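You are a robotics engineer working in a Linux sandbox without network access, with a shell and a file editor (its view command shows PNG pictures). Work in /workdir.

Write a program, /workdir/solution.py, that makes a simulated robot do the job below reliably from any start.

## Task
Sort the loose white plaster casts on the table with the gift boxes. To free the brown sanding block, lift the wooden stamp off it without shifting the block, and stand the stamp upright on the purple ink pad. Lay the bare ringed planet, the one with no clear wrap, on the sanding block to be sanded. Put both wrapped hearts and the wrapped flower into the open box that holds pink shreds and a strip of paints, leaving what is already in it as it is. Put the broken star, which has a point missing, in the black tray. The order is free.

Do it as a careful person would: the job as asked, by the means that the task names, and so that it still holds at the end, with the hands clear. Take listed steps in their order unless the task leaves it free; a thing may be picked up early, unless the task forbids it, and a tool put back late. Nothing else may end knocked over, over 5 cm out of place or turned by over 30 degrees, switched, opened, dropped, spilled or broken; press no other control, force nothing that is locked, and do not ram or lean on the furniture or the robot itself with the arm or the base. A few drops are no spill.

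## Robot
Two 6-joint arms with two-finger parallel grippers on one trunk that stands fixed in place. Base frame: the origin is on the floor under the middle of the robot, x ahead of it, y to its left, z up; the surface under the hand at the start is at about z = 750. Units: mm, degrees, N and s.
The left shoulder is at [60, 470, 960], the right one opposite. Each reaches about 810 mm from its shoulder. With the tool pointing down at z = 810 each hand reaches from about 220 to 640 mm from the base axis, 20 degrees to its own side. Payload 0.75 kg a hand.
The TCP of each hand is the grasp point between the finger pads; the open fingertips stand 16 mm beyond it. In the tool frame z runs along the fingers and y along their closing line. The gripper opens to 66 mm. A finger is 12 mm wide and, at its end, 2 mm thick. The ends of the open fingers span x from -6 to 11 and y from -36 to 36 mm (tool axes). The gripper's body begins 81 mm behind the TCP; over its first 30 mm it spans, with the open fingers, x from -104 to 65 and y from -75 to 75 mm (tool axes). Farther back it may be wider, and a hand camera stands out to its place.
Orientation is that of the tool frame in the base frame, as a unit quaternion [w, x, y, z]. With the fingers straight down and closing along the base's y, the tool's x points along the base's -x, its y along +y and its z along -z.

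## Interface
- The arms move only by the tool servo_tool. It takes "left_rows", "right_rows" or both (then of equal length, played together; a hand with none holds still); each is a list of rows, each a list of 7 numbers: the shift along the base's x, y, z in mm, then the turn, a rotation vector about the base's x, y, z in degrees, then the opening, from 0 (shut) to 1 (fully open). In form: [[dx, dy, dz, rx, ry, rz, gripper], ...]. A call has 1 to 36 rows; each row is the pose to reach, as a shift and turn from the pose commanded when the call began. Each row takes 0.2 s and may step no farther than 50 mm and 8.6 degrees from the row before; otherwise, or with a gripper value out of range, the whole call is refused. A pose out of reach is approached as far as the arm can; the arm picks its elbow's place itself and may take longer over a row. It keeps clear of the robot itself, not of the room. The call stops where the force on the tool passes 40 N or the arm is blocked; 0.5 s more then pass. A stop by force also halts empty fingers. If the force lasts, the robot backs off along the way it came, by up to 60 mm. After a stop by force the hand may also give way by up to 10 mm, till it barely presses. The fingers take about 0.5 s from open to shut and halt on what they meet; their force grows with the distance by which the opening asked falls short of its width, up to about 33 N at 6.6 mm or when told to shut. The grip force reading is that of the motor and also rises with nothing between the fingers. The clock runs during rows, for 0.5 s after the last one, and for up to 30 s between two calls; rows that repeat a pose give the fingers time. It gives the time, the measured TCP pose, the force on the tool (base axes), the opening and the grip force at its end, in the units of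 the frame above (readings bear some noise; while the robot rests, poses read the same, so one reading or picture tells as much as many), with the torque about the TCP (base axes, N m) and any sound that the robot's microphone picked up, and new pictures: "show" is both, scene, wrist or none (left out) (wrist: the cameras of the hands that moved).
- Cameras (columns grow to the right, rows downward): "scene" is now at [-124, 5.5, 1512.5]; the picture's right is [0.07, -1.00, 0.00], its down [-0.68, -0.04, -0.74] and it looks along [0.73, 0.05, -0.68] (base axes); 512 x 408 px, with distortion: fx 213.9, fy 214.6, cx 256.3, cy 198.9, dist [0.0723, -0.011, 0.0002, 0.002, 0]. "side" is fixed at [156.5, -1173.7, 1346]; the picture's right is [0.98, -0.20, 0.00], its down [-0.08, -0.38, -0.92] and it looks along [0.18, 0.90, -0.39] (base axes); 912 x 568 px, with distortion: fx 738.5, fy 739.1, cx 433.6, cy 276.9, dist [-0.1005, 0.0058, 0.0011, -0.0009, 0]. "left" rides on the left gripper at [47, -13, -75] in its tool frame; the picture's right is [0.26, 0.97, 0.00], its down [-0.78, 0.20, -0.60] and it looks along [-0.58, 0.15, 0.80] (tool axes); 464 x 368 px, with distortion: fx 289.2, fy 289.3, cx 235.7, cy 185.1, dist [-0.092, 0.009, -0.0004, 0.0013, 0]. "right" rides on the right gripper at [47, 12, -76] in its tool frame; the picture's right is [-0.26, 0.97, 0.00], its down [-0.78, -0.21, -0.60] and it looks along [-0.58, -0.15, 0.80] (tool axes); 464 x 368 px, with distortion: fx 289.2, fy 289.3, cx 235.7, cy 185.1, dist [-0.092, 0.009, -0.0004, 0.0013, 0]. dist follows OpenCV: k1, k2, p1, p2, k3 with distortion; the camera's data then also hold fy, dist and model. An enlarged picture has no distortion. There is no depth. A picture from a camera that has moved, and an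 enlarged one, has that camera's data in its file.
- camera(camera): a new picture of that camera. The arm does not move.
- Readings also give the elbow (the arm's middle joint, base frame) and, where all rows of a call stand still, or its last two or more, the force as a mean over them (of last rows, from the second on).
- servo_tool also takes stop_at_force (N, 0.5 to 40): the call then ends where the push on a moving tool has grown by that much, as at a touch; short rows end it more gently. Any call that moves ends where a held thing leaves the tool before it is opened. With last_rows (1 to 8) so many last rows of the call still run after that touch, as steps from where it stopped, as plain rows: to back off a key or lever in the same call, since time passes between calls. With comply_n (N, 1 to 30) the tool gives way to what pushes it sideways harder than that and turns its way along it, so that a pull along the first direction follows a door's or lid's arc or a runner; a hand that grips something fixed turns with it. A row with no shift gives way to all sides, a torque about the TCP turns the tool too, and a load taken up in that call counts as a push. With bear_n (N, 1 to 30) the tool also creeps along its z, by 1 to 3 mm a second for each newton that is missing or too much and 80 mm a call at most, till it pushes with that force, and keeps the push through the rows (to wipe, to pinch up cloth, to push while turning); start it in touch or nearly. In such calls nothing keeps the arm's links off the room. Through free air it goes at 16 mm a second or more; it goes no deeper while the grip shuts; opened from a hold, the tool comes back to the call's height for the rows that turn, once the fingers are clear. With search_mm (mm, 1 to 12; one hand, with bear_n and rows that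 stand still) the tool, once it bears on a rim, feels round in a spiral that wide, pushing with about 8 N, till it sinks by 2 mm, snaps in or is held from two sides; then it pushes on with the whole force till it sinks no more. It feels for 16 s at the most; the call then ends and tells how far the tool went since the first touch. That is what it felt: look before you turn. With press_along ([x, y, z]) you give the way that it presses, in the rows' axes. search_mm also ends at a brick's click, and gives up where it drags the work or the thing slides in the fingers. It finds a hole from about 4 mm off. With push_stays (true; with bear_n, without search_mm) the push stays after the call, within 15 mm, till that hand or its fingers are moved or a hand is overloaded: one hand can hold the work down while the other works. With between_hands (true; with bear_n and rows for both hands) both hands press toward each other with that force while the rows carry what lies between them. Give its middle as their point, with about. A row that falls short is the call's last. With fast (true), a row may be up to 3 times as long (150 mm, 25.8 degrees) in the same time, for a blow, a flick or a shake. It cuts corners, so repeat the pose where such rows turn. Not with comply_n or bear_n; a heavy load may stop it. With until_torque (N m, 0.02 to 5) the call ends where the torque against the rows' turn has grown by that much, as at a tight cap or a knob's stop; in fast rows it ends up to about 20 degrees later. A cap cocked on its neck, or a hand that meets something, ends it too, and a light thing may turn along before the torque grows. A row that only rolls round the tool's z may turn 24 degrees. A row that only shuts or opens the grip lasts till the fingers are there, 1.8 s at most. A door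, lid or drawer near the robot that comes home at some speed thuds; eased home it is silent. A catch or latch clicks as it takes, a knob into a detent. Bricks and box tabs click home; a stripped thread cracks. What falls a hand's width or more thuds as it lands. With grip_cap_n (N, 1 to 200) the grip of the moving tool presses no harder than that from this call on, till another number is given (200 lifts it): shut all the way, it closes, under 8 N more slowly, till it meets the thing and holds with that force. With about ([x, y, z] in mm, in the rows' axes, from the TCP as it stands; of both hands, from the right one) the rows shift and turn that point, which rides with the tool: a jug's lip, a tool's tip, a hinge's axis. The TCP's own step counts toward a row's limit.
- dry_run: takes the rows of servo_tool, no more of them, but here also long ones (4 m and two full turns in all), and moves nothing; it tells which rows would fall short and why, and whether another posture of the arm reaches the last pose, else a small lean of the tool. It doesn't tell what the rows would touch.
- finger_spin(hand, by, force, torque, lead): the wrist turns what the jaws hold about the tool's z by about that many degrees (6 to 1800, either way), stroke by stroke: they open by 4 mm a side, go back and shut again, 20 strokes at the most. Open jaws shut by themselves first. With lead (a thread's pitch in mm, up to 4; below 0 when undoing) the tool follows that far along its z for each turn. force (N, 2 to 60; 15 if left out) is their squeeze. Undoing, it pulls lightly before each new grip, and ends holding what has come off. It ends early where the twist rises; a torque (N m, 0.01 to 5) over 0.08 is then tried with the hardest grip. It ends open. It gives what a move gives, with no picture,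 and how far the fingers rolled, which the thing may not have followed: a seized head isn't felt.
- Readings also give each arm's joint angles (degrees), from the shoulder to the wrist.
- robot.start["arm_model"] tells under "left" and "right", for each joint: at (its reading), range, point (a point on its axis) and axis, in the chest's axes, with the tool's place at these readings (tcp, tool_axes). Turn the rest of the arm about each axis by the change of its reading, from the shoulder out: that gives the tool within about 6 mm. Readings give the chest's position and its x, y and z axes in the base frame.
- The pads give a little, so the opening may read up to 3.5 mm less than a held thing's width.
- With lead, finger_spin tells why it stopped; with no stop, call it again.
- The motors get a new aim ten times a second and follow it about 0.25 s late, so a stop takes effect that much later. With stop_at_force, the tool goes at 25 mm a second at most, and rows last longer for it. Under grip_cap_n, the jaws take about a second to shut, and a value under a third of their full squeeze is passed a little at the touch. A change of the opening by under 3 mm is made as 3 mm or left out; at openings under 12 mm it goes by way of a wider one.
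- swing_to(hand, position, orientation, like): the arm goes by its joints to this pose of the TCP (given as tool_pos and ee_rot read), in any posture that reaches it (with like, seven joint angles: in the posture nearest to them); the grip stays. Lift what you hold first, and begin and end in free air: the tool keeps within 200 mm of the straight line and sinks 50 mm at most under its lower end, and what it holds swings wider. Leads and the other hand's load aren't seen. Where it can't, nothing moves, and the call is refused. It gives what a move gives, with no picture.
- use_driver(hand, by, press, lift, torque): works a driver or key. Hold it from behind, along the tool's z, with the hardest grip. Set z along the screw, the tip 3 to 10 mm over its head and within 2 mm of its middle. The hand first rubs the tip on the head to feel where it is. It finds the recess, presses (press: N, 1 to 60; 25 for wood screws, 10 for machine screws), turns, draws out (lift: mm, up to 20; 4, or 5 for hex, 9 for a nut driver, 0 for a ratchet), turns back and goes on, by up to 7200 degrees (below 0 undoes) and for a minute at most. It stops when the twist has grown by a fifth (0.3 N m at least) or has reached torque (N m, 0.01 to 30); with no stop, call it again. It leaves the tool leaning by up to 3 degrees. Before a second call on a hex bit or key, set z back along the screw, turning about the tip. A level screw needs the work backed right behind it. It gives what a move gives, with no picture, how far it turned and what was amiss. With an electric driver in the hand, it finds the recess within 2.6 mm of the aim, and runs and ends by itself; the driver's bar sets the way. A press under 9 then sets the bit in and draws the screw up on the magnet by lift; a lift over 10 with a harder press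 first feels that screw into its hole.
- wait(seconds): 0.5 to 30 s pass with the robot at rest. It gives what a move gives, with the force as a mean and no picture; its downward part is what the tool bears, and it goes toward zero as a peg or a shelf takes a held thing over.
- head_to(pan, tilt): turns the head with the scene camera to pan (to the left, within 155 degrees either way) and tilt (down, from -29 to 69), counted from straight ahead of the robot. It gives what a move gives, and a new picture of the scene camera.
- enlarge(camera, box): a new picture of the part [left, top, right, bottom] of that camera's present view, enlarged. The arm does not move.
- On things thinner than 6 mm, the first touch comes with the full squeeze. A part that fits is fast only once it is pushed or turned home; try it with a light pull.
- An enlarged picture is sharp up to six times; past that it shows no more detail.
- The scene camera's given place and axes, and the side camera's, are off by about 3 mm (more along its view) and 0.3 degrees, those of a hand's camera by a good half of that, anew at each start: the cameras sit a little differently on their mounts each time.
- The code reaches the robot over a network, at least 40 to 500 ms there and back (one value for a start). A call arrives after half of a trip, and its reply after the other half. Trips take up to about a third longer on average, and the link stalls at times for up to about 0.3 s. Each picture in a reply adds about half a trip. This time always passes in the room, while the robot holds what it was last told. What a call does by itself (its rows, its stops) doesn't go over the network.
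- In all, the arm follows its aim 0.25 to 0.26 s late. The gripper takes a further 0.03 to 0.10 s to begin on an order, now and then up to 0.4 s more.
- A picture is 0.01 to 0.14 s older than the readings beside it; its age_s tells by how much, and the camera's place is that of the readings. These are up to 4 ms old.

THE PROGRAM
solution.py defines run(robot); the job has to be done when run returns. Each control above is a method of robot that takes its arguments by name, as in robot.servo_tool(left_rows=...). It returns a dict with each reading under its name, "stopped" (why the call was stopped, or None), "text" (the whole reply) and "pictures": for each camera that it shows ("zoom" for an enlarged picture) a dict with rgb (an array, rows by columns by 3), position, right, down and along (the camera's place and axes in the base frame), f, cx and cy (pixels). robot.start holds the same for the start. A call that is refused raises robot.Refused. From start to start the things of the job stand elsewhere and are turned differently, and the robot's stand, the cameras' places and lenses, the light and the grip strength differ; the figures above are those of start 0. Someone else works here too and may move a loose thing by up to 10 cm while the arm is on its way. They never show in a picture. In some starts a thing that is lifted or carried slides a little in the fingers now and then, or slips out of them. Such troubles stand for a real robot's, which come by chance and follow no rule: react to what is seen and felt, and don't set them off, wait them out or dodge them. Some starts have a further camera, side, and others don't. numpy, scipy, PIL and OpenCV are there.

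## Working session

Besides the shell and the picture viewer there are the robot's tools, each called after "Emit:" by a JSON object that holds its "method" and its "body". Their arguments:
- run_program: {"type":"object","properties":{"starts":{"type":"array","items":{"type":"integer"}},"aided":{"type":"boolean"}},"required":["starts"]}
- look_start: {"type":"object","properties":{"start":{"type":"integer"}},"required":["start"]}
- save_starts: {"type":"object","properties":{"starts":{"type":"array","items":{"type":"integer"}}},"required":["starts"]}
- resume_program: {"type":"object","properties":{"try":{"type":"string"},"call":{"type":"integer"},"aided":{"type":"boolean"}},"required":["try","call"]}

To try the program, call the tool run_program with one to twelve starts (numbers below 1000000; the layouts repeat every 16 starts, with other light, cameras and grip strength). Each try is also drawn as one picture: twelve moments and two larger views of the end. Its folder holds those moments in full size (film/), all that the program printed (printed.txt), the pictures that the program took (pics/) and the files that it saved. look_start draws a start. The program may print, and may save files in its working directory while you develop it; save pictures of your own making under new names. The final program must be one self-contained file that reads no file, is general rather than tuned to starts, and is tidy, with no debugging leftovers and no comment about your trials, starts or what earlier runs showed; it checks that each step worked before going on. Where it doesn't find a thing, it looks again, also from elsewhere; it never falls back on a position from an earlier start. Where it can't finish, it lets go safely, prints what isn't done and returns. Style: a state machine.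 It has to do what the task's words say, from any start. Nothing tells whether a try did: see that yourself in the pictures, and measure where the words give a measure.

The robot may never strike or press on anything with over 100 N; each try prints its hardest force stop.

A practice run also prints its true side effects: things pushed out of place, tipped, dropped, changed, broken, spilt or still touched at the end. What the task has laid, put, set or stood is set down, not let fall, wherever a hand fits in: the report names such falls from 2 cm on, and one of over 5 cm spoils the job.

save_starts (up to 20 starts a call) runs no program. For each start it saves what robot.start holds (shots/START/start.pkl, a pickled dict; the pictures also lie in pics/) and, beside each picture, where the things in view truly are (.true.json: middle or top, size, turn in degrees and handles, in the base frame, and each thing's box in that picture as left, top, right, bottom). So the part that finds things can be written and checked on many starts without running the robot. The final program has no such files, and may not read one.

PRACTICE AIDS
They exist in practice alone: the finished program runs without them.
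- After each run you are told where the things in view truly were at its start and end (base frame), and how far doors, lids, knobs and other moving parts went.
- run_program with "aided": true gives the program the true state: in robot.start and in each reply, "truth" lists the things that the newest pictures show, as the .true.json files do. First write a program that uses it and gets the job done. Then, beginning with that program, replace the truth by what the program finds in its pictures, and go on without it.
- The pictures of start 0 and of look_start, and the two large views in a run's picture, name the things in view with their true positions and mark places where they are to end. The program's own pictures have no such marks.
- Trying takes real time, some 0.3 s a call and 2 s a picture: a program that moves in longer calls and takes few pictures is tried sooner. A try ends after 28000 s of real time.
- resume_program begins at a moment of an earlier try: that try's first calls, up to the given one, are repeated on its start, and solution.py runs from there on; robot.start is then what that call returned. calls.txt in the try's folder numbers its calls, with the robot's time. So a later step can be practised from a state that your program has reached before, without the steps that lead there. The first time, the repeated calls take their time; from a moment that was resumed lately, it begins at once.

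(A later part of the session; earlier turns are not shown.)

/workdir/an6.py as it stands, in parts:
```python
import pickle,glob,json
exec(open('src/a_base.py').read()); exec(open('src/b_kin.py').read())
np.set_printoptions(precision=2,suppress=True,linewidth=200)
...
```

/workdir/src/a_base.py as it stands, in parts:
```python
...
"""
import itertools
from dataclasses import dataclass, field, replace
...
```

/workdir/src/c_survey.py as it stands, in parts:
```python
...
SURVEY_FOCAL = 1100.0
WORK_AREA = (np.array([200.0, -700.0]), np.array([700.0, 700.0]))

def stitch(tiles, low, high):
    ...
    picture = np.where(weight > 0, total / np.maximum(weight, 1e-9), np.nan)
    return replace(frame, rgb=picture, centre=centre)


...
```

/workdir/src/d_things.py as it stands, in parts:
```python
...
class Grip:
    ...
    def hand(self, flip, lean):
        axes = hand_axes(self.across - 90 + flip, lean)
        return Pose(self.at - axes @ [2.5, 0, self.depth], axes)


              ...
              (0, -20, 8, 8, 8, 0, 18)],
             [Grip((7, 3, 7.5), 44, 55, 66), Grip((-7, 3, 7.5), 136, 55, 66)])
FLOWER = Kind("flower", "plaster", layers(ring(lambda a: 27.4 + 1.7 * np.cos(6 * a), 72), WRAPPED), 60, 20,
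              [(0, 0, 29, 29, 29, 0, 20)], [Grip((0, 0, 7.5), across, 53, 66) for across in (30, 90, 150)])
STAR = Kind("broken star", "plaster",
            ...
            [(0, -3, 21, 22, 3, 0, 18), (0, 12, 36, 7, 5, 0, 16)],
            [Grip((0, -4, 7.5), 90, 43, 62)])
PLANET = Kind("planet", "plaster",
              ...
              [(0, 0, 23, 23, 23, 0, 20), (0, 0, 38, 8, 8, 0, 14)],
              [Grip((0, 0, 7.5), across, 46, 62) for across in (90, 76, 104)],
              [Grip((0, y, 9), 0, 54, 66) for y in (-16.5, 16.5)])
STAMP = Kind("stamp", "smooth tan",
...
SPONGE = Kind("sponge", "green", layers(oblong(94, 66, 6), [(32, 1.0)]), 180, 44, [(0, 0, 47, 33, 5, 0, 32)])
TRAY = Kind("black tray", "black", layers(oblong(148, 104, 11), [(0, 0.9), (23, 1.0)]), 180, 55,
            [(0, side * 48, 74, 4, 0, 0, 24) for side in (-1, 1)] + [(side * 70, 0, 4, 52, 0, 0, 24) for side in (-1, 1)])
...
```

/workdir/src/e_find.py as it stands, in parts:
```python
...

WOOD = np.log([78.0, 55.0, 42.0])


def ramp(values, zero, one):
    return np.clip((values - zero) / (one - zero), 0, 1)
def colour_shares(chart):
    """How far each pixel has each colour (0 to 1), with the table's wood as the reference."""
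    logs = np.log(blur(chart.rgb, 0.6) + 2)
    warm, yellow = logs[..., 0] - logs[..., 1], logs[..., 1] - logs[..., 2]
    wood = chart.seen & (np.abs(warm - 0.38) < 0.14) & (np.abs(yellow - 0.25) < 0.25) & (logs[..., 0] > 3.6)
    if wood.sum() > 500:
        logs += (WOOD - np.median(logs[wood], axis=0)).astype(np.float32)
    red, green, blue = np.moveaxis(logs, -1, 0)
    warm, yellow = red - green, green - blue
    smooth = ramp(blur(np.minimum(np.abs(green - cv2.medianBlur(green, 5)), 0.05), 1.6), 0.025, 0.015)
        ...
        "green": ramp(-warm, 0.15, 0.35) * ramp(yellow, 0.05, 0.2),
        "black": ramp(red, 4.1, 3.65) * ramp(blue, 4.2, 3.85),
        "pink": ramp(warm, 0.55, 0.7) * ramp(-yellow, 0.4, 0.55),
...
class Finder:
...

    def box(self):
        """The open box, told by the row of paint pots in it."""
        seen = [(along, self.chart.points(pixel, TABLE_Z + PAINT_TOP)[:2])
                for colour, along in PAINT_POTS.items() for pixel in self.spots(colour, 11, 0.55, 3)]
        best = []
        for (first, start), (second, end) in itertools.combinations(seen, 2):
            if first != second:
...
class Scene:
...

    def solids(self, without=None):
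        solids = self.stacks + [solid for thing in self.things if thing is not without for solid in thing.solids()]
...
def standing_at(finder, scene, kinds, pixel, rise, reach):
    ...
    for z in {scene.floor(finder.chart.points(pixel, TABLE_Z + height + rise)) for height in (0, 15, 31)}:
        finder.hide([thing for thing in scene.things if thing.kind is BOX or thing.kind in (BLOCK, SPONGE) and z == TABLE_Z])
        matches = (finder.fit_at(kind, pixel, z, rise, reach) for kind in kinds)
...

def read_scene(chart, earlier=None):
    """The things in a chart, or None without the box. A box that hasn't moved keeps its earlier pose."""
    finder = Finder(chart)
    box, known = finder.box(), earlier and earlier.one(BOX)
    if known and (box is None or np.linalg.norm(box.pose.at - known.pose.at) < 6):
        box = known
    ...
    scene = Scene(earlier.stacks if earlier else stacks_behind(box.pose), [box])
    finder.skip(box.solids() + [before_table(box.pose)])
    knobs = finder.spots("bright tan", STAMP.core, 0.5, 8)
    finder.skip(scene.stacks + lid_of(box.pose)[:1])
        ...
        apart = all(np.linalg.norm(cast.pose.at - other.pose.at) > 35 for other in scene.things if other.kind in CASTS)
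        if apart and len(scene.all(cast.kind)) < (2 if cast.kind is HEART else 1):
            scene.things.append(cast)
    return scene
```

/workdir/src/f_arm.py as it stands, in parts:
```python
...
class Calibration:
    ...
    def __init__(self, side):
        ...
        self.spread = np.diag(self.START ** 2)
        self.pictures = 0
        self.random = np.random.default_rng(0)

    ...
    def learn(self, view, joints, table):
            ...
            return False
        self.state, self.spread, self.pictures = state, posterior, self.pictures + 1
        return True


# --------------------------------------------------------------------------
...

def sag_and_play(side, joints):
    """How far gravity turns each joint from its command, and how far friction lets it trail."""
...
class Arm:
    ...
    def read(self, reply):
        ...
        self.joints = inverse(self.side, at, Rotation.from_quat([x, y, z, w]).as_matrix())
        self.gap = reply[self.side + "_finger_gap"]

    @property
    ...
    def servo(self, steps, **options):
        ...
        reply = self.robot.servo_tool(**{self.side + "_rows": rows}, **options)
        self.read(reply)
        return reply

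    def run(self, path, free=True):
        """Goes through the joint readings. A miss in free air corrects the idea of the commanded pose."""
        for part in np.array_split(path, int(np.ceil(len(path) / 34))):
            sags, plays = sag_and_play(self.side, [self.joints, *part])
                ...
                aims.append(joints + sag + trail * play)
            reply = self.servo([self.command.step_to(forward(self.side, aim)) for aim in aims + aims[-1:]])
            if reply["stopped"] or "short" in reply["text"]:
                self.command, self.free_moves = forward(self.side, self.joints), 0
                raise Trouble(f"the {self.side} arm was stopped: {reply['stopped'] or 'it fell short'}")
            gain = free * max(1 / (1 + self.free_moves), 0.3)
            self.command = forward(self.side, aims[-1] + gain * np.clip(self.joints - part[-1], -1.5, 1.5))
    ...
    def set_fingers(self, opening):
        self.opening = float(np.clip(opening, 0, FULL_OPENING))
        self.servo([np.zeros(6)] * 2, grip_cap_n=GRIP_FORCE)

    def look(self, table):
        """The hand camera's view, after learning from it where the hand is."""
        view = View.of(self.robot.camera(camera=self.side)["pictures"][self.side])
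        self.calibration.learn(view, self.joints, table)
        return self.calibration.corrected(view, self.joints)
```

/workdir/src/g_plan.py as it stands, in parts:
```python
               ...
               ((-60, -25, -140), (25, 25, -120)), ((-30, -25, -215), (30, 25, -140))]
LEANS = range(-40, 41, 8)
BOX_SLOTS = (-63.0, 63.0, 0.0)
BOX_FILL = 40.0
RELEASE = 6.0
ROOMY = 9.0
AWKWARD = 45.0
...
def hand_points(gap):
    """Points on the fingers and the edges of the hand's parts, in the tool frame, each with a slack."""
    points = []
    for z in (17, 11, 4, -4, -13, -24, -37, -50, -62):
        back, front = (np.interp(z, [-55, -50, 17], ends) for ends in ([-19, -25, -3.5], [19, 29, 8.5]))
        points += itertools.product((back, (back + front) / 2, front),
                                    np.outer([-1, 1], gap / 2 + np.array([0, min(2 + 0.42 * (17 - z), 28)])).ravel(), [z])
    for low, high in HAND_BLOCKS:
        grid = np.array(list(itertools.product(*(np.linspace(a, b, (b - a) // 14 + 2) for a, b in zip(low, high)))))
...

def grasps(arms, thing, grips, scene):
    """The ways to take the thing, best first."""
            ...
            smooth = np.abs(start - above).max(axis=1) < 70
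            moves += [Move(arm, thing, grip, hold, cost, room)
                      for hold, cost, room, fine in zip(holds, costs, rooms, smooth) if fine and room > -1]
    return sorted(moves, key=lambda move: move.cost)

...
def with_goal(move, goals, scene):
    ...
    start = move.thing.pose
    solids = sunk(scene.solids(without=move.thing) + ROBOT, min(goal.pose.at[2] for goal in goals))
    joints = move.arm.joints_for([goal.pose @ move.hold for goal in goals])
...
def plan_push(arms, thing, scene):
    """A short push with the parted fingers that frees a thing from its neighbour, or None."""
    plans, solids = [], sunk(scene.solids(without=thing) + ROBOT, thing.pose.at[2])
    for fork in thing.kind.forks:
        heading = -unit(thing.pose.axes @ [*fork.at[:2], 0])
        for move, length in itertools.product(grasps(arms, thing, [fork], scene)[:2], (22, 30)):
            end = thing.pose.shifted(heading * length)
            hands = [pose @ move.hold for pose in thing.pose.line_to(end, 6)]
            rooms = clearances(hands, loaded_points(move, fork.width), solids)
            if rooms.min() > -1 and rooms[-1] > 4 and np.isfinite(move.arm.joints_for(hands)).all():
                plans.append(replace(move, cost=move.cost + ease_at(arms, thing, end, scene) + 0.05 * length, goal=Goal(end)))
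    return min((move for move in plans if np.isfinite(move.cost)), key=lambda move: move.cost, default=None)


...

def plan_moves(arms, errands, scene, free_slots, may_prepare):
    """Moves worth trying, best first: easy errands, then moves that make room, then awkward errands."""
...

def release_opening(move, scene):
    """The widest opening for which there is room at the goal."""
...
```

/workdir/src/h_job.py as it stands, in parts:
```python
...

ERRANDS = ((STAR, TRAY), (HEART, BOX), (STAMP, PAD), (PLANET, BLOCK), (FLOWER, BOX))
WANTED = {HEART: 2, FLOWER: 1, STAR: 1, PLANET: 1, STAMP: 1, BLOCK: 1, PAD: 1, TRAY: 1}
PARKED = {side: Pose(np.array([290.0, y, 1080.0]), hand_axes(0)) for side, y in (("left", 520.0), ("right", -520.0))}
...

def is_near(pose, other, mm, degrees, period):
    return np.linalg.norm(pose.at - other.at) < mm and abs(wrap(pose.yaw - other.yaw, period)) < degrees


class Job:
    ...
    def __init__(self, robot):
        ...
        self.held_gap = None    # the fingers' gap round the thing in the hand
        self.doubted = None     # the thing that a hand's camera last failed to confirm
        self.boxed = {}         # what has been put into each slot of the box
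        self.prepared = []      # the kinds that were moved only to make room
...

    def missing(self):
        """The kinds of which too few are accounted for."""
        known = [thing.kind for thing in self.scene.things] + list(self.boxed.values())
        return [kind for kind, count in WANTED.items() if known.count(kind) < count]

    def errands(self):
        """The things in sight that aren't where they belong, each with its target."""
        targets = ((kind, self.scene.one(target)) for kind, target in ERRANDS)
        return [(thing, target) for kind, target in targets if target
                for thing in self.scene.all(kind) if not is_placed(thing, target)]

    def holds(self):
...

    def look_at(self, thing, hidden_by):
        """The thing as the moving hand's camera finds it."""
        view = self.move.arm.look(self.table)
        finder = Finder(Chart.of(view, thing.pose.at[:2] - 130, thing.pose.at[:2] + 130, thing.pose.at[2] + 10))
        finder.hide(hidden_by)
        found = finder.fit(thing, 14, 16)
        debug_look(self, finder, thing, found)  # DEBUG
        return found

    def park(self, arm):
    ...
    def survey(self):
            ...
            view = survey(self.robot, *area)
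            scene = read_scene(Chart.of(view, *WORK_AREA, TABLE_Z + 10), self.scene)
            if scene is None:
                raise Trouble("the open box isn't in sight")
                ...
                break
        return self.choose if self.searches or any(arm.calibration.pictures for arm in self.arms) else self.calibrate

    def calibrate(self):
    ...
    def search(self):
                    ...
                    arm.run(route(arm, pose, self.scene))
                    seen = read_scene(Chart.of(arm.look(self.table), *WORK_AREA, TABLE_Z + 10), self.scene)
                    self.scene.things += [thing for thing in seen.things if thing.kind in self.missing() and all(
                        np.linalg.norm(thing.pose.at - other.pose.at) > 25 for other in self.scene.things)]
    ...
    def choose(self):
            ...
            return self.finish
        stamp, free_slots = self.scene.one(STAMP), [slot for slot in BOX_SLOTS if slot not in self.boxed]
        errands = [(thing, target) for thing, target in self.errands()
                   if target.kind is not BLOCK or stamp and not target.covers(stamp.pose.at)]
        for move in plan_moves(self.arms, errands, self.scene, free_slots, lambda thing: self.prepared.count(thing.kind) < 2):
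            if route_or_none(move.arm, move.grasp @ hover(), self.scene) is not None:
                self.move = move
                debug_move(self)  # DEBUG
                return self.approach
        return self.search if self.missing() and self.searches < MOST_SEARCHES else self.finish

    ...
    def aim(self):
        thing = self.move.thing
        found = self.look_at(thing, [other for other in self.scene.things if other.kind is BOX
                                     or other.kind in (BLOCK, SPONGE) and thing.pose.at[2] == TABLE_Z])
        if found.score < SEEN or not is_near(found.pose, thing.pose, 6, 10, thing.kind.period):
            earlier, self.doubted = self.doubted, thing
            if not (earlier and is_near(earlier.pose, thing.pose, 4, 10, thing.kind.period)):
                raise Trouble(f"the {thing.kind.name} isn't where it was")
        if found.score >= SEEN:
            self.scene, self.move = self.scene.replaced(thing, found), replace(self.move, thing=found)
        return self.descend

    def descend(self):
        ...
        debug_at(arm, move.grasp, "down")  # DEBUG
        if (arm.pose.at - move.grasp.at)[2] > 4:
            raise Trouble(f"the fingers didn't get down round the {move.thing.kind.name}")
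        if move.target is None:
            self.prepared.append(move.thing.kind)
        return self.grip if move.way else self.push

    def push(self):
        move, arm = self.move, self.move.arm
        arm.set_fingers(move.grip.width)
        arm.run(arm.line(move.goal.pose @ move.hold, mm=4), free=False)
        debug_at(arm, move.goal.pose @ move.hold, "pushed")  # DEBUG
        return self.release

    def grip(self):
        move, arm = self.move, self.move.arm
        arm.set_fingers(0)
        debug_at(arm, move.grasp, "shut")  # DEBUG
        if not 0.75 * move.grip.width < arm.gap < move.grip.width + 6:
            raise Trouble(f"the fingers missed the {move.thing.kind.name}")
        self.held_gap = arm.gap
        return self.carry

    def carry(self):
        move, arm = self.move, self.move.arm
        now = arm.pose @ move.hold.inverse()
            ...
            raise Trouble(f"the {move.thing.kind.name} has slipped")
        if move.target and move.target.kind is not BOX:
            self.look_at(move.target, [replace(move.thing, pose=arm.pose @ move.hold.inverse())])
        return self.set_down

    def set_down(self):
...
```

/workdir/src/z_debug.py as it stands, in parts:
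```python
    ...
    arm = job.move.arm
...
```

View /workdir/v/a.png

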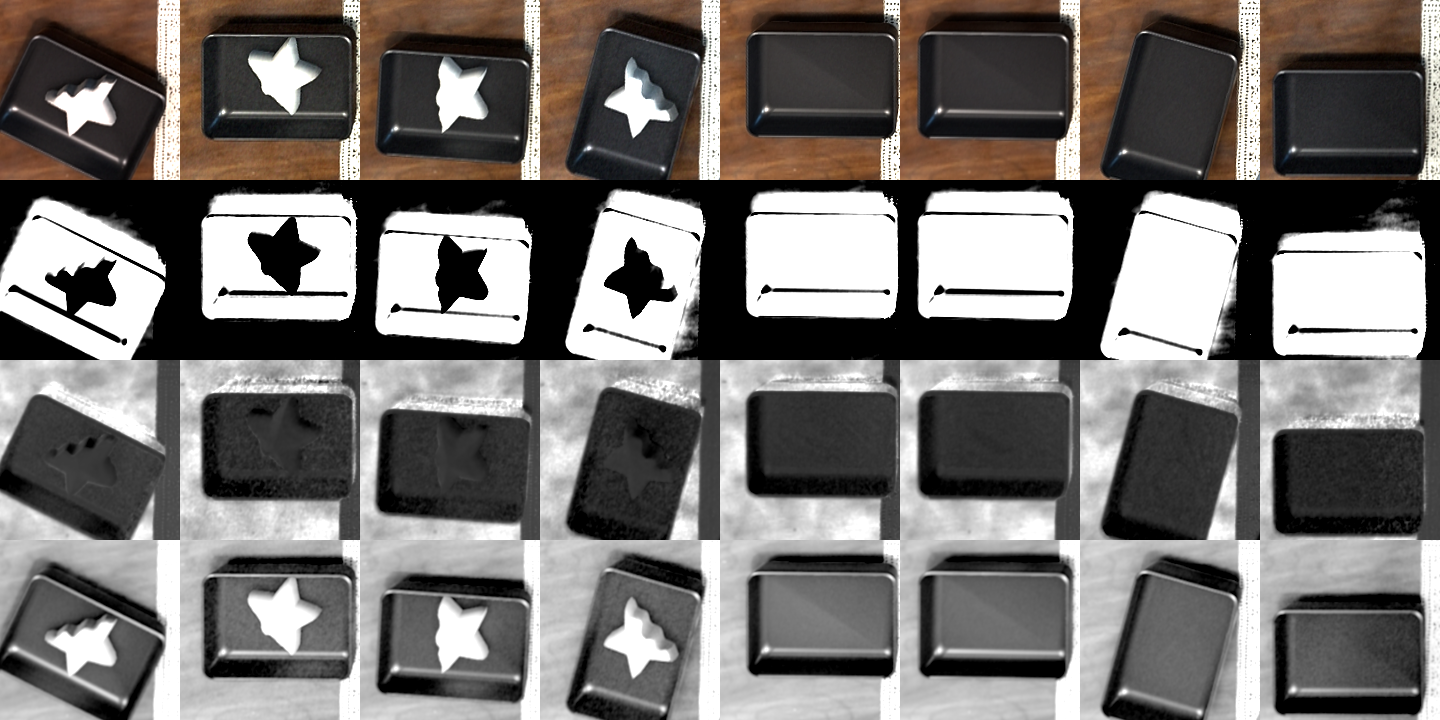

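```bash
cd /workdir; python3 - <<'E'
from sub import sub
sub('c_survey.py','''WORK_AREA = (''','''WOOD = np.array([78.0, 55.0, 42.0])
WORK_AREA = (''',
'''    return replace(frame, rgb=picture, centre=centre)
''','''    return replace(frame, rgb=balanced(picture), centre=centre)


def balanced(rgb):
    """The picture with its colours scaled so that the table's wood has its usual colour."""
    red, green, blue = np.moveaxis(np.log(rgb + 2), -1, 0)
    wood = (np.abs(red - green - 0.38) < 0.14) & (np.abs(green - blue - 0.25) < 0.25) & (red > 3.6)
    return np.float32(rgb * (WOOD - 2) / np.median(rgb[wood], axis=0) if wood.any() else rgb)
''')
sub('e_find.py','''WOOD = np.log([78.0, 55.0, 42.0])


''','',
'''    """How far each pixel has each colour (0 to 1), with the table's wood as the reference."""
    logs = np.log(blur(chart.rgb, 0.6) + 2)
    warm, yellow = logs[..., 0] - logs[..., 1], logs[..., 1] - logs[..., 2]
    wood = chart.seen & (np.abs(warm - 0.38) < 0.14) & (np.abs(yellow - 0.25) < 0.25) & (logs[..., 0] > 3.6)
    if wood.sum() > 500:
        logs += (WOOD - np.median(logs[wood], axis=0)).astype(np.float32)
    red, green, blue = np.moveaxis(logs, -1, 0)
''','''    """How far each pixel has each colour, from 0 to 1."""
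    red, green, blue = np.moveaxis(np.log(blur(chart.rgb, 0.6) + 2), -1, 0)
''',
'''"black": ramp(red, 4.1, 3.65) * ramp(blue, 4.2, 3.85),''','''"black": ramp(red - blue, 0.42, 0.14) * ramp(green, 4.6, 4.1),''',
'''    def box(self):
        """The open box, told by the row of paint pots in it."""
        seen = [(along, self.chart.points(pixel, TABLE_Z + PAINT_TOP)[:2])
                for colour, along in PAINT_POTS.items() for pixel in self.spots(colour, 11, 0.55, 3)]
        best = []
        for (first, start), (second, end) in itertools.combinations(seen, 2):''','''    def pots(self):
        """The spots that look like paint pots: their places along the strip, and where they are seen."""
        rise = (self.chart.eye[2] - self.chart.corner[2]) / (self.chart.eye[2] - TABLE_Z - PAINT_TOP)
        return [(along, self.chart.points(pixel, TABLE_Z + PAINT_TOP)[:2])
                for colour, along in PAINT_POTS.items() for pixel in self.spots(colour, round(10.5 * rise), 0.55, 3)]

    def refit_box(self, box):
        """The box shifted to where the paint pots near their expected places put it."""
        shifts = [at - box.pose.to_base([PAINT_ROW, along, 0])[:2] for along, at in self.pots()]
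        shifts = [shift for shift in shifts if np.linalg.norm(shift) < 16]
        return Thing(BOX, box.pose.shifted([*np.median(shifts, axis=0), 0]) if shifts else box.pose, len(shifts) / 3)

    def box(self):
        """The open box, told by the row of paint pots in it."""
        seen, best = self.pots(), []
        for (first, start), (second, end) in itertools.combinations(seen, 2):''',
'''def read_scene(chart, earlier=None):
    """The things in a chart, or None without the box. A box that hasn't moved keeps its earlier pose."""''',
'''def read_scene(chart, earlier, wanted, phantoms):
    """The things in a chart, no more of a kind than wanted, or None without the box."""''',
'''np.linalg.norm(box.pose.at - known.pose.at) < 6):''','''np.linalg.norm(box.pose.at - known.pose.at) < 3):''',
'''    finder.skip(box.solids() + [before_table(box.pose)])
''','''    finder.skip(box.solids() + [before_table(box.pose)] + [solid for thing in phantoms for solid in thing.solids()])
''',
'''        if apart and len(scene.all(cast.kind)) < (2 if cast.kind is HEART else 1):
''','''        on_table = before_table(box.pose).distance([*cast.pose.at[:2], TABLE_Z]) > 30
        if apart and on_table and len(scene.all(cast.kind)) < wanted[cast.kind]:
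''')
sub('d_things.py','''        axes = hand_axes(self.across - 90 + flip, lean)
        return Pose(self.at - axes @ [2.5, 0, self.depth], axes)
''','''        """The hand's pose; a leaning hand is raised so that its fingertips come no lower."""
        axes = hand_axes(self.across - 90 + flip, lean)
        rise = 6 * abs(axes[2, 0]) - (17 - self.depth) * (1 + axes[2, 2])
        return Pose(self.at + max(rise, 0) * UP - axes @ [2.5, 0, self.depth], axes)
''',
'''[Grip((7, 3, 7.5), 44, 55, 66), Grip((-7, 3, 7.5), 136, 55, 66)])''',
'''[Grip((7 * side, 3, 8), 90 - side * (46 + off), 55, 66, cost=abs(off) / 2) for side in (-1, 1) for off in (-7, 0, 7)])''',
'''[Grip((0, 0, 7.5), across, 53, 66) for''','''[Grip((0, 0, 8), across, 53, 66) for''',
'''[Grip((0, -4, 7.5), 90, 43, 62)]''','''[Grip((0, -4, 8), 90, 43, 62)]''',
'''[Grip((0, 0, 7.5), across, 46, 62) for''','''[Grip((0, 0, 8), across, 46, 62) for''',
'''[Grip((0, y, 9), 0, 54, 66) for y in (-16.5, 16.5)])''','''[Grip((0, side * y, 9), across, 54, 66, cost=17 - y + abs(across) / 3)
               for side in (-1, 1) for y in (13, 15, 17) for across in (-6, 0, 6)])''',
'''layers(oblong(148, 104, 11), [(0, 0.9), (23, 1.0)])''','''layers(oblong(148, 104, 11), [(23, 1.0)])''')
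sub('f_arm.py','''        self.pictures = 0
''','''        self.gain = np.ones(3)      # scales the camera's colours to those of the survey
        self.pictures = 0
''',
'''        self.state, self.spread, self.pictures = state, posterior, self.pictures + 1
''','''        self.state, self.spread, self.pictures = state, posterior, self.pictures + 1
        known = sample(blur(table.chart.rgb, 2), table.chart.pixels(points[agree]))
        self.gain = np.median(known / (sample(blur(np.nan_to_num(view.rgb), 4), pixels[agree]) + 0.5), axis=0)
''',
'''        self.read(reply)
        return reply
''','''        self.read(reply)
        stopped = reply["stopped"] or ("it fell short" if "short" in reply["text"] else None)
        if stopped:
            self.command, self.free_moves = forward(self.side, self.joints), 0
        return stopped
''',
'''            reply = self.servo([self.command.step_to(forward(self.side, aim)) for aim in aims + aims[-1:]])
            if reply["stopped"] or "short" in reply["text"]:
                self.command, self.free_moves = forward(self.side, self.joints), 0
                raise Trouble(f"the {self.side} arm was stopped: {reply['stopped'] or 'it fell short'}")
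''','''            stopped = self.servo([self.command.step_to(forward(self.side, aim)) for aim in aims + aims[-1:]])
            if stopped:
                raise Trouble(f"the {self.side} arm was stopped: {stopped}")
''',
'''        self.servo([np.zeros(6)] * 2, grip_cap_n=GRIP_FORCE)
''','''        for _ in range(2):
            if not self.servo([np.zeros(6)] * 2, grip_cap_n=GRIP_FORCE):
                break
''',
'''        self.gap = reply[self.side + "_finger_gap"]
''','''        self.gap, self.force = reply[self.side + "_finger_gap"], np.array(reply[self.side + "_force"])
''',
'''        """The hand camera's view, after learning from it where the hand is."""
        view = View.of(self.robot.camera(camera=self.side)["pictures"][self.side])
        self.calibration.learn(view, self.joints, table)
        return self.calibration.corrected(view, self.joints)
''','''        """The hand camera's view without the fingers, after learning from it where the hand is."""
        view = View.of(self.robot.camera(camera=self.side)["pictures"][self.side])
        rgb = np.float32(view.rgb)
        for finger in finger_points(self.gap):
            pixels = view.project(forward(self.side, self.joints).to_base(finger))
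            cv2.fillConvexPoly(rgb, cv2.convexHull(np.int32(pixels[pixels[:, 0] > -9999])), (np.nan,) * 3)
        self.calibration.learn(replace(view, rgb=rgb), self.joints, table)
        return self.calibration.corrected(replace(view, rgb=rgb * self.calibration.gain), self.joints)
''',
'''def sag_and_play(''','''def finger_points(gap):
    """Points on the edges of each finger, in the tool frame."""
    points = []
    for z in (17, 11, 4, -4, -13, -24, -37, -50, -62):
        back, front = (np.interp(z, [-55, -50, 17], ends) for ends in ([-19, -25, -3.5], [19, 29, 8.5]))
        points += itertools.product((back, (back + front) / 2, front), gap / 2 + np.array([0, min(2 + 0.42 * (17 - z), 28)]), [z])
    return np.array([points, np.multiply(points, [1, -1, 1])])


def sag_and_play(''')
sub('g_plan.py','''    points = []
    for z in (17, 11, 4, -4, -13, -24, -37, -50, -62):
        back, front = (np.interp(z, [-55, -50, 17], ends) for ends in ([-19, -25, -3.5], [19, 29, 8.5]))
        points += itertools.product((back, (back + front) / 2, front),
                                    np.outer([-1, 1], gap / 2 + np.array([0, min(2 + 0.42 * (17 - z), 28)])).ravel(), [z])
''','''    points = list(finger_points(gap).reshape(-1, 3))
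''')
E
cat > t18.py <<'E'
from t15 import *
import json
# wrist pictures with the finger mask
out=[]
L={c:(n,o,r) for c,n,o,r in log('009_start2')}
for f,gap in (('009_start2/pics/092_right',61),('009_start2/pics/116_right',25),('009_start0/pics/100_left',54.5),('009_start0/pics/072_left',66)):
    d=json.load(open(f'runs/{f}.json')); d['rgb']=cv2.imread(f'runs/{f}.png')[...,::-1]; v=View.of(d)
    side=f.split('_')[-1]
    seat=dict(left=([47,-13,-75],[[.26,.97,0],[-.78,.2,-.6],[-.58,.15,.8]]),right=([47,12,-76],[[-.26,.97,0],[-.78,-.21,-.6],[-.58,-.15,.8]]))[side]
    hand=v.pose@Pose(np.array(seat[0],float),Rotation.from_matrix(np.array(seat[1]).T).as_matrix()).inverse()
    im=np.ascontiguousarray(v.rgb[...,::-1])
    for finger in finger_points(gap):
        px=v.project(hand.to_base(finger)); cv2.polylines(im,[cv2.convexHull(np.int32(px[px[:,0]>-9999]))],True,(0,255,0))
    out.append(im)
cv2.imwrite('v/a.png',np.vstack([np.hstack(out[:2]),np.hstack(out[2:])]))
E
python3 t18.py
```

```text
(no output)
```

View /workdir/v/a.png

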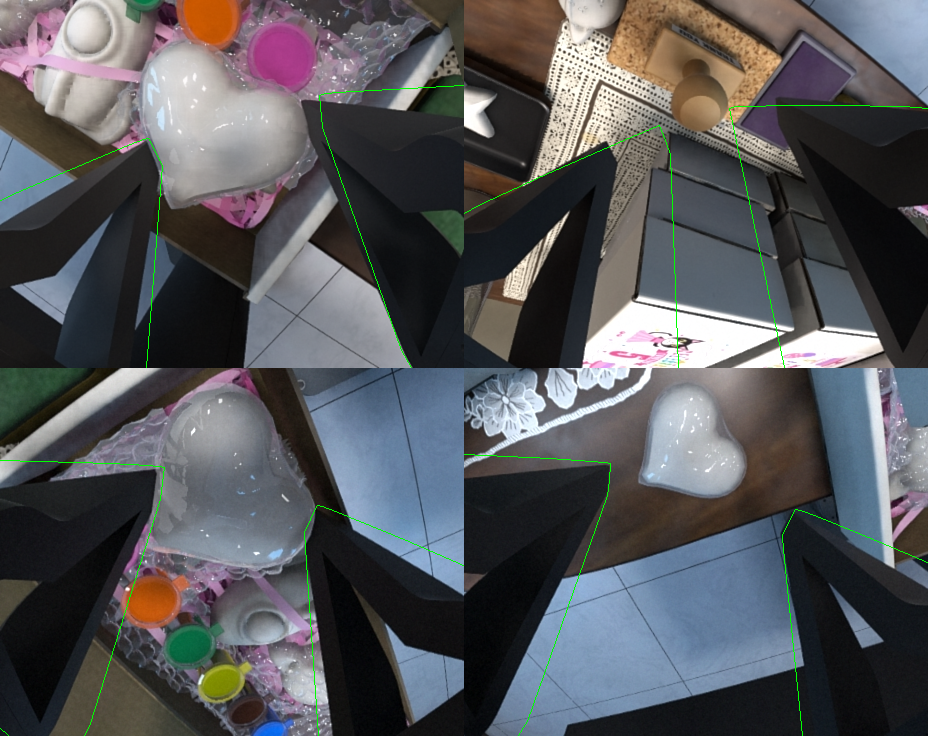

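```bash
cd /workdir; python3 - <<'E'
from sub import sub
s=open('src/g_plan.py').read()
i=s.index('def plan_moves('); j=s.index('def release_opening')
s=s[:i]+'''def plan_errand(arms, thing, target, scene, free_slots, may_prepare):
    """Moves toward the target, best first: the whole way if that is easy, else one that makes room."""
    direct = plan_move(arms, thing, goals_at(target, thing, free_slots), scene)
    moves = [replace(direct, target=target)] if direct else []
    if moves and direct.room >= 3 and direct.cost < AWKWARD:
        yield moves.pop()
    if may_prepare:
        prepared = plan_push(arms, thing, scene) or plan_shift(arms, thing, scene)
        moves += [replace(prepared, cost=prepared.cost + 12)] if prepared else []
    yield from sorted(moves, key=lambda move: move.cost)


'''+s[j:]
open('src/g_plan.py','w').write(s)
sub('g_plan.py','LEANS = range(-40, 41, 8)','LEANS = range(-40, 41, 4)',
'''            moves += [Move(arm, thing, grip, hold, cost, room)
                      for hold, cost, room, fine in zip(holds, costs, rooms, smooth) if fine and room > -1]
''','''            costs = np.where(smooth & (rooms > -1), costs, np.inf)
            moves += [Move(arm, thing, grip, holds[index], costs[index], rooms[index])
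                      for index in best_apart(costs, 2) if np.isfinite(costs[index])]
''',
'''def grasps(arms''','''def best_apart(costs, gap):
    """The indices of a row of costs, best first, without those within the gap of a better one."""
    kept = []
    for index in np.argsort(costs):
        if all(abs(index - other) > gap for other in kept):
            kept.append(index)
    return kept


def grasps(arms''',
'''    for fork in thing.kind.forks:
        heading = -unit(thing.pose.axes @ [*fork.at[:2], 0])
        for move, length in itertools.product(grasps(arms, thing, [fork], scene)[:2], (22, 30)):
            end = thing.pose.shifted(heading * length)
            hands = [pose @ move.hold for pose in thing.pose.line_to(end, 6)]
            rooms = clearances(hands, loaded_points(move, fork.width), solids)
            if rooms.min() > -1 and rooms[-1] > 4 and np.isfinite(move.arm.joints_for(hands)).all():
                plans.append(replace(move, cost=move.cost + ease_at(arms, thing, end, scene) + 0.05 * length, goal=Goal(end)))
    return min((move for move in plans if np.isfinite(move.cost)), key=lambda move: move.cost, default=None)
''','''    for move in grasps(arms, thing, thing.kind.forks, scene):
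        end = thing.pose.shifted(-PUSH * unit(thing.pose.axes @ [*move.grip.at[:2], 0]))
        hands = [pose @ move.hold for pose in thing.pose.line_to(end, 6)]
        rooms = clearances(hands, loaded_points(move, move.grip.width), solids)
        if rooms.min() > -1 and rooms[-1] > 4 and np.isfinite(move.arm.joints_for(hands)).all():
            return replace(move, goal=Goal(end))
    return None
''','''    plans, solids = [], sunk(''','''    solids = sunk(''','''RELEASE = 6.0''','''RELEASE = 6.0
PUSH = 32.0''')
s=open('src/h_job.py').read()
i=s.index('ERRANDS ='); j=s.index('WANTED =')
s=s[:i]+'ERRANDS = ((STAMP, PAD), (STAR, TRAY), (PLANET, BLOCK), (FLOWER, BOX), (HEART, BOX))\n'+s[j:]
open('src/h_job.py','w').write(s)
sub('h_job.py','''        self.doubted = None     # the thing that a hand's camera last failed to confirm
''','''        self.doubted = []       # things that a hand's camera failed to confirm
        self.phantoms = []      # doubted things in whose place the fingers found nothing
        self.fallen = None      # the slot over which a cast slipped out, and its kind
''',
'''    def missing(self):
        """The kinds of which too few are accounted for."""
        known = [thing.kind for thing in self.scene.things] + list(self.boxed.values())
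        return [kind for kind, count in WANTED.items() if known.count(kind) < count]

    def errands(self):
        """The things in sight that aren't where they belong, each with its target."""
        targets = ((kind, self.scene.one(target)) for kind, target in ERRANDS)
        return [(thing, target) for kind, target in targets if target
                for thing in self.scene.all(kind) if not is_placed(thing, target)]
''','''    def wanted(self):
        """How many things of each kind there should be outside the box."""
        return {kind: count - list(self.boxed.values()).count(kind) for kind, count in WANTED.items()}

    def missing(self):
        return [kind for kind, count in self.wanted().items() if len(self.scene.all(kind)) < count]

    def read(self, view):
        return read_scene(Chart.of(view, *WORK_AREA, TABLE_Z + 10), self.scene, self.wanted(), self.phantoms)

    def errands(self):
        """The things that aren't where they belong, each with its target; the highest first."""
        targets = ((kind, self.scene.one(target)) for kind, target in ERRANDS)
        return sorted(((thing, target) for kind, target in targets if target for thing in self.scene.all(kind)
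                       if not is_placed(thing, target)), key=lambda errand: -errand[0].pose.at[2])

    def free_slots(self):
        return [slot for slot in BOX_SLOTS if slot not in self.boxed]

    def is_doubted(self, thing):
        return any(is_near(thing, other, 4, 10) for other in self.doubted)
''',
'''def is_near(pose, other, mm, degrees, period):
    return np.linalg.norm(pose.at - other.at) < mm and abs(wrap(pose.yaw - other.yaw, period)) < degrees
''','''def is_near(thing, other, mm, degrees):
    return (thing.kind is other.kind and np.linalg.norm(thing.pose.at - other.pose.at) < mm
            and abs(wrap(thing.pose.yaw - other.pose.yaw, thing.kind.period)) < degrees)
''',
'''    def look_at(self, thing, hidden_by):
        """The thing as the moving hand's camera finds it."""
        view = self.move.arm.look(self.table)
        finder = Finder(Chart.of(view, thing.pose.at[:2] - 130, thing.pose.at[:2] + 130, thing.pose.at[2] + 10))
        finder.hide(hidden_by)
        found = finder.fit(thing, 14, 16)
        debug_look(self, finder, thing, found)  # DEBUG
        return found
''','''    def confirm(self, thing, hidden_by):
        """The thing as the moving hand's camera finds it. If it seems moved, the head must look again first."""
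        view, z = self.move.arm.look(self.table), thing.kind.slices[len(thing.kind.slices) // 2][0, 2]
        finder = Finder(Chart.of(view, thing.pose.at[:2] - 130, thing.pose.at[:2] + 130, thing.pose.at[2] + z))
        finder.hide(hidden_by)
        found = finder.refit_box(thing) if thing.kind is BOX else finder.fit(thing, 14, 16)
        debug_look(self, finder, thing, found)  # DEBUG
        if not (found.score >= SEEN and is_near(found, thing, 9, 12) or self.is_doubted(thing)):
            self.doubted.append(thing)
            raise Trouble(f"the {thing.kind.name} isn't where it was")
        return found if found.score >= SEEN else thing
''',
'''            scene = read_scene(Chart.of(view, *WORK_AREA, TABLE_Z + 10), self.scene)
''','''            scene = self.read(view)
''',
'''                break
        return self.choose if''','''                break
        if self.fallen and self.fallen[1] in self.missing():
            self.boxed.update([self.fallen])
        self.fallen = None
        return self.choose if''',
'''                    seen = read_scene(Chart.of(arm.look(self.table), *WORK_AREA, TABLE_Z + 10), self.scene)
''','''                    seen = self.read(arm.look(self.table))
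''',
'''        stamp, free_slots = self.scene.one(STAMP), [slot for slot in BOX_SLOTS if slot not in self.boxed]
        errands = [(thing, target) for thing, target in self.errands()
                   if target.kind is not BLOCK or stamp and not target.covers(stamp.pose.at)]
        for move in plan_moves(self.arms, errands, self.scene, free_slots, lambda thing: self.prepared.count(thing.kind) < 2):
            if route_or_none(move.arm, move.grasp @ hover(), self.scene) is not None:
                self.move = move
                debug_move(self)  # DEBUG
                return self.approach
''','''        stamp = self.scene.one(STAMP)
        for thing, target in self.errands():
            if target.kind is BLOCK and (stamp is None or target.covers(stamp.pose.at)):
                continue
            may_prepare = thing.kind in CASTS and self.prepared.count(thing.kind) < 3
            for move in plan_errand(self.arms, thing, target, self.scene, self.free_slots(), may_prepare):
                if route_or_none(move.arm, move.grasp @ hover(), self.scene) is not None:
                    self.move = move
                    debug_move(self)  # DEBUG
                    return self.approach
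''',
'''        found = self.look_at(thing, [other for other in self.scene.things if other.kind is BOX
                                     or other.kind in (BLOCK, SPONGE) and thing.pose.at[2] == TABLE_Z])
        if found.score < SEEN or not is_near(found.pose, thing.pose, 6, 10, thing.kind.period):
            earlier, self.doubted = self.doubted, thing
            if not (earlier and is_near(earlier.pose, thing.pose, 4, 10, thing.kind.period)):
                raise Trouble(f"the {thing.kind.name} isn't where it was")
        if found.score >= SEEN:
            self.scene, self.move = self.scene.replaced(thing, found), replace(self.move, thing=found)
''','''        found = self.confirm(thing, self.scene.screens(thing.pose.at[2]))
        self.scene, self.move = self.scene.replaced(thing, found), replace(self.move, thing=found)
''',
'''        if (arm.pose.at - move.grasp.at)[2] > 4:
            raise Trouble(f"the fingers didn't get down round the {move.thing.kind.name}")
''','''        short = (arm.pose.at - move.grasp.at)[2]
        if short > 6:
            raise Trouble(f"the fingers didn't get down round the {move.thing.kind.name}")
        if short > 1 and arm.force[2] > 11:
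            self.move = replace(move, hold=move.hold.shifted(UP * (short + 0.5)))
            arm.run(arm.line(self.move.grasp), free=False)
            debug_at(arm, move.grasp, "eased")  # DEBUG
''',
'''        if not 0.75 * move.grip.width < arm.gap < move.grip.width + 6:
''','''        if arm.gap < 3 and self.is_doubted(move.thing):
            self.phantoms.append(move.thing)
        if not 0.75 * move.grip.width < arm.gap < move.grip.width + 6:
''',
'''        if move.target and move.target.kind is not BOX:
            self.look_at(move.target, [replace(move.thing, pose=arm.pose @ move.hold.inverse())])
        return self.set_down

    def set_down(self):
        move, arm = self.move, self.move.arm
        end = move.goal.pose.shifted(-UP * PRESS) @ move.hold
        arm.run(arm.line(end, mm=5), free=False)
''','''        return self.check_target if move.target else self.set_down

    def check_target(self):
        move = self.move
        found = self.confirm(move.target, [replace(move.thing, pose=move.arm.pose @ move.hold.inverse())])
        self.move = replace(move, goal=replace(move.goal, pose=move.goal.pose.shifted(found.pose.at - move.target.pose.at)))
        return self.set_down

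    def set_down(self):
        move, arm = self.move, self.move.arm
        end = move.goal.pose.shifted(-UP * PRESS) @ move.hold
        arm.run(arm.line(end.shifted(UP * (arm.pose.at - end.at)[2]), end, mm=5), free=False)
''',
'''            if move.target is None:
                below = Pose.level(*now.at[:2], self.scene.floor(now.at), now.yaw)
                self.move = replace(move, goal=Goal(below))
                return self.set_down if now.at[2] > below.at[2] + 8 and move.way else self.release
            way = carry_way(move, now, move.thing.pose, self.scene)[1] or move.way[::-1]
            self.move = replace(move, target=None, goal=Goal(move.thing.pose), way=way)
            return self.carry
        self.held_gap = None
        if move.arm.opening < move.grip.opening:
            move.arm.set_fingers(move.grip.opening)
        return self.withdraw
''','''            if move.target is None:
                return self.let_go
            way = carry_way(move, now, move.thing.pose, self.scene)[1] or move.way[::-1]
            self.move = replace(move, target=None, goal=Goal(move.thing.pose), way=way)
            return self.carry
        box = self.scene.one(BOX)
        if self.held_gap and move.goal.slot is not None and box.covers(now.at, -40):
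            self.fallen = min(self.free_slots(), key=lambda slot: abs(slot - box.pose.to_local(now.at)[1])), move.thing.kind
        elif move.arm.opening < move.grip.opening:
            move.arm.set_fingers(move.grip.opening)
        self.held_gap = None
        return self.withdraw

    def let_go(self):
        """Lowers the held thing where it is, until it rests."""
        move, arm = self.move, self.move.arm
        now = arm.pose @ move.hold.inverse()
        self.move = replace(move, goal=Goal(now.shifted(UP * (self.scene.floor(now.at) - now.at[2]))))
        with contextlib.suppress(Trouble):
            arm.run(arm.line(self.move.goal.pose @ move.hold, mm=3), free=False)
        return self.release
''')
sub('a_base.py','import itertools','import contextlib\nimport itertools')
sub('e_find.py','''    def solids(self, without=None):''','''    def screens(self, z):
        """The things that may hide the edges of one that stands at height z."""
        return [thing for thing in self.things if thing.kind is BOX or thing.kind in (BLOCK, SPONGE) and z == TABLE_Z]

    def solids(self, without=None):''',
'''finder.hide([thing for thing in scene.things if thing.kind is BOX or thing.kind in (BLOCK, SPONGE) and z == TABLE_Z])''','''finder.hide(scene.screens(z))''')
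sub('z_debug.py','''"pics", arm.calibration.pictures,''','''"pics", arm.calibration.pictures, "gain", np.round(arm.calibration.gain * 100).astype(int),''')
s=open('t15.py').read()
s=s.replace("return read_scene(Chart.of(v,*WORK_AREA,TABLE_Z+10))","v=replace(v,rgb=balanced(v.rgb)); return read_scene(Chart.of(v,*WORK_AREA,TABLE_Z+10),None,WANTED,[])")
open('t15.py','w').write(s)
E
cat > t19.py <<'E'
# offline: whole job planned on truth scenes with noise
from t15 import *
rng=np.random.default_rng(int(os.environ.get('SEED',0)))
def noisy(t):
    if t.kind in (BOX,): return t
    return replace(t,pose=t.pose.nudged(np.r_[rng.normal(0,1.2,2),0,0,0,rng.normal(0,2.5)]))
for s in map(int,sys.argv[1:]):
    sc=scene_of(s); sc.things=[noisy(t) for t in sc.things]
    r=R(); r.start={}
    for side,y in (('left',520),('right',-520)): r.start.update({side+'_ee_rot':[0,0,1,0],side+'_tool_pos':[290,y,1080],side+'_finger_gap':66,side+'_force':[0,0,0]})
    job=Job(r); job.scene=sc; job.searches=9; o=[]; t0=time.time(); debug_move=lambda j:None
    while job.choose()==job.approach:
        m=job.move; o.append('%s%s %s'%('' if m.target else 'PRE ',m.thing.kind.name[-5:],desc(m)))
        if not m.target: job.prepared.append(m.thing.kind)
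        if m.goal.slot is not None: job.boxed[m.goal.slot]=m.thing.kind; job.scene.things.remove(m.thing)
        else: job.scene=job.scene.replaced(m.thing,replace(m.thing,pose=m.goal.pose))
    print(s,'%.0fs'%(time.time()-t0),'LEFT',[t.kind.name for t,_ in job.errands()],'\n   '+'\n   '.join(x for x in o if os.environ.get('ALL') or 'PRE' in x or float(x.split('cost')[1])>28),flush=True)
E
sed -i "s/side+'_finger_gap':66}/side+'_finger_gap':66,side+'_force':[0,0,0]}/" t5.py
python3 build.py; (python3 t19.py 0 1 2 3 4 5 6 7 > v/o1.txt 2>&1 &  python3 t19.py 8 9 10 11 12 13 14 15 > v/o2.txt 2>&1; wait); cat v/o1.txt v/o2.txt
```

```text
1566 lines
0 11s LEFT [] 
   heart l y-138 l-12 q5=67 room3 t-10 up48 bk40 q4=12>19,36 g63.0 cost37
   PRE lanet r y-84 l-12 q5=35 room4 t0 PUSH q4=17>19,34 gNone cost21
   lower l y43 l36 q5=26 room23 t-50 up24 bk24 q4=127>70,31 g-63.0 cost32
   heart l y146 l-8 q5=19 room9 t-20 up24 bk24 q4=-10>-2,32 g0.0 cost42
1 9s LEFT [] 
   heart r y-142 l-8 q5=49 room4 t0 up24 bk24 q4=-1>-3,61 g-63.0 cost45
   PRE lanet r y-92 l-20 q5=36 room5 t0 PUSH q4=34>33,37 gNone cost20
   heart l y-39 l20 q5=11 room5 t30 up24 bk0 q4=-8>22,42 g0.0 cost30
2 16s LEFT [] 
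   heart l y-142 l-8 q5=73 room4 t-10 up100 bk12 q4=8>12,40 g63.0 cost38
   PRE lanet r y86 l20 q5=27 room8 t0 PUSH q4=38>40,27 gNone cost22
   PRE heart l y-43 l32 q5=22 room10 t0 up16 bk0 q4=-145>-123,23 gNone cost33
3 9s LEFT [] 
   heart r y48 l24 q5=20 room2 t-20 up24 bk24 q4=8>-18,54 g63.0 cost46
   PRE lanet r y-94 l-20 q5=37 room4 t0 PUSH q4=34>32,39 gNone cost23
4 10s LEFT [] 
   heart r y-141 l-12 q5=43 room3 t-60 up24 bk24 q4=-2>-12,71 g-63.0 cost43
   PRE lanet r y-89 l-20 q5=37 room6 t0 PUSH q4=33>33,38 gNone cost19
5 17s LEFT [] 
   heart r y-133 l-16 q5=29 room3 t-10 up48 bk40 q4=-5>-10,68 g63.0 cost43
   PRE lanet r y83 l20 q5=24 room6 t0 PUSH q4=50>49,25 gNone cost21
   PRE heart l y-53 l36 q5=24 room16 t0 up16 bk0 q4=-148>-142,29 gNone cost37
6 15s LEFT [] 
   heart l y-136 l-16 q5=76 room4 t-10 up24 bk24 q4=15>24,42 g63.0 cost32
   PRE lanet r y-93 l-20 q5=22 room5 t0 PUSH q4=46>48,23 gNone cost22
   PRE lower l y86 l40 q5=44 room9 t0 up16 bk0 q4=65>50,49 gNone cost28
   lower l y-154 l-4 q5=19 room10 t-20 up24 bk40 q4=5>5,47 g-63.0 cost29
   heart l y-124 l16 q5=31 room4 t-20 up24 bk40 q4=-30>-21,47 g0.0 cost34
7 20s LEFT [] 
   heart r y48 l24 q5=24 room2 t0 up24 bk24 q4=2>-7,34 g-63.0 cost45
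   PRE lanet r y91 l20 q5=38 room5 t0 PUSH q4=33>32,39 gNone cost22
   PRE lower l y122 l-36 q5=25 room19 t0 up16 bk0 q4=-99>-94,29 gNone cost24
   PRE heart l y-48 l40 q5=21 room25 t0 up16 bk0 q4=-135>-121,29 gNone cost30
8 10s LEFT [] 
   heart r y49 l24 q5=35 room0 t0 up24 bk24 q4=2>-4,47 g-63.0 cost51
   PRE lanet r y-84 l-12 q5=44 room4 t0 PUSH q4=16>17,44 gNone cost20
9 18s LEFT [] 
   heart r y45 l20 q5=36 room-0 t0 up24 bk24 q4=1>-4,46 g-63.0 cost51
   PRE lanet r y-92 l-20 q5=41 room5 t0 PUSH q4=30>29,43 gNone cost20
   PRE heart l y130 l-20 q5=21 room7 t-30 up16 bk0 q4=-22>-33,33 gNone cost30
10 9s LEFT [] 
   heart l y-142 l-8 q5=81 room4 t-10 up48 bk40 q4=8>11,42 g63.0 cost42
   PRE lanet r y86 l20 q5=32 room4 t0 PUSH q4=32>34,33 gNone cost21
   heart l y58 l24 q5=32 room10 t-30 up24 bk24 q4=47>32,49 g0.0 cost29
11 12s LEFT [] 
   heart r y-132 l-20 q5=31 room4 t0 up24 bk12 q4=-4>-8,44 g-63.0 cost38
   PRE lanet r y86 l20 q5=28 room4 t0 PUSH q4=40>40,29 gNone cost24
12 17s LEFT [] 
   heart r y-134 l-16 q5=34 room5 t-70 up48 bk24 q4=-6>-16,79 g-63.0 cost42
   PRE lanet r y-89 l-20 q5=25 room6 t0 PUSH q4=47>46,26 gNone cost21
   PRE heart l y-54 l32 q5=22 room9 t0 up16 bk0 q4=-135>-122,25 gNone cost30
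13 16s LEFT [] 
   heart l y-142 l-8 q5=81 room2 t-10 up48 bk40 q4=8>11,42 g63.0 cost45
   PRE lanet r y83 l20 q5=31 room6 t0 PUSH q4=33>34,31 gNone cost20
   PRE heart l y132 l-36 q5=24 room19 t0 up16 bk0 q4=-109>-92,30 gNone cost26
14 12s LEFT [] 
   heart l y-136 l-16 q5=67 room4 t-10 up24 bk24 q4=16>26,37 g63.0 cost32
   PRE lanet r y-93 l-16 q5=24 room4 t0 PUSH q4=28>31,23 gNone cost22
   lower l y-108 l-28 q5=29 room8 t-80 up24 bk12 q4=70>52,31 g-63.0 cost30
15 16s LEFT [] 
   heart r y-132 l-24 q5=35 room2 t0 up24 bk24 q4=-4>-8,52 g-63.0 cost42
   PRE lanet r y-89 l-20 q5=36 room5 t0 PUSH q4=32>33,36 gNone cost23
   PRE heart l y132 l-36 q5=24 room21 t0 up16 bk0 q4=-108>-91,31 gNone cost25
```

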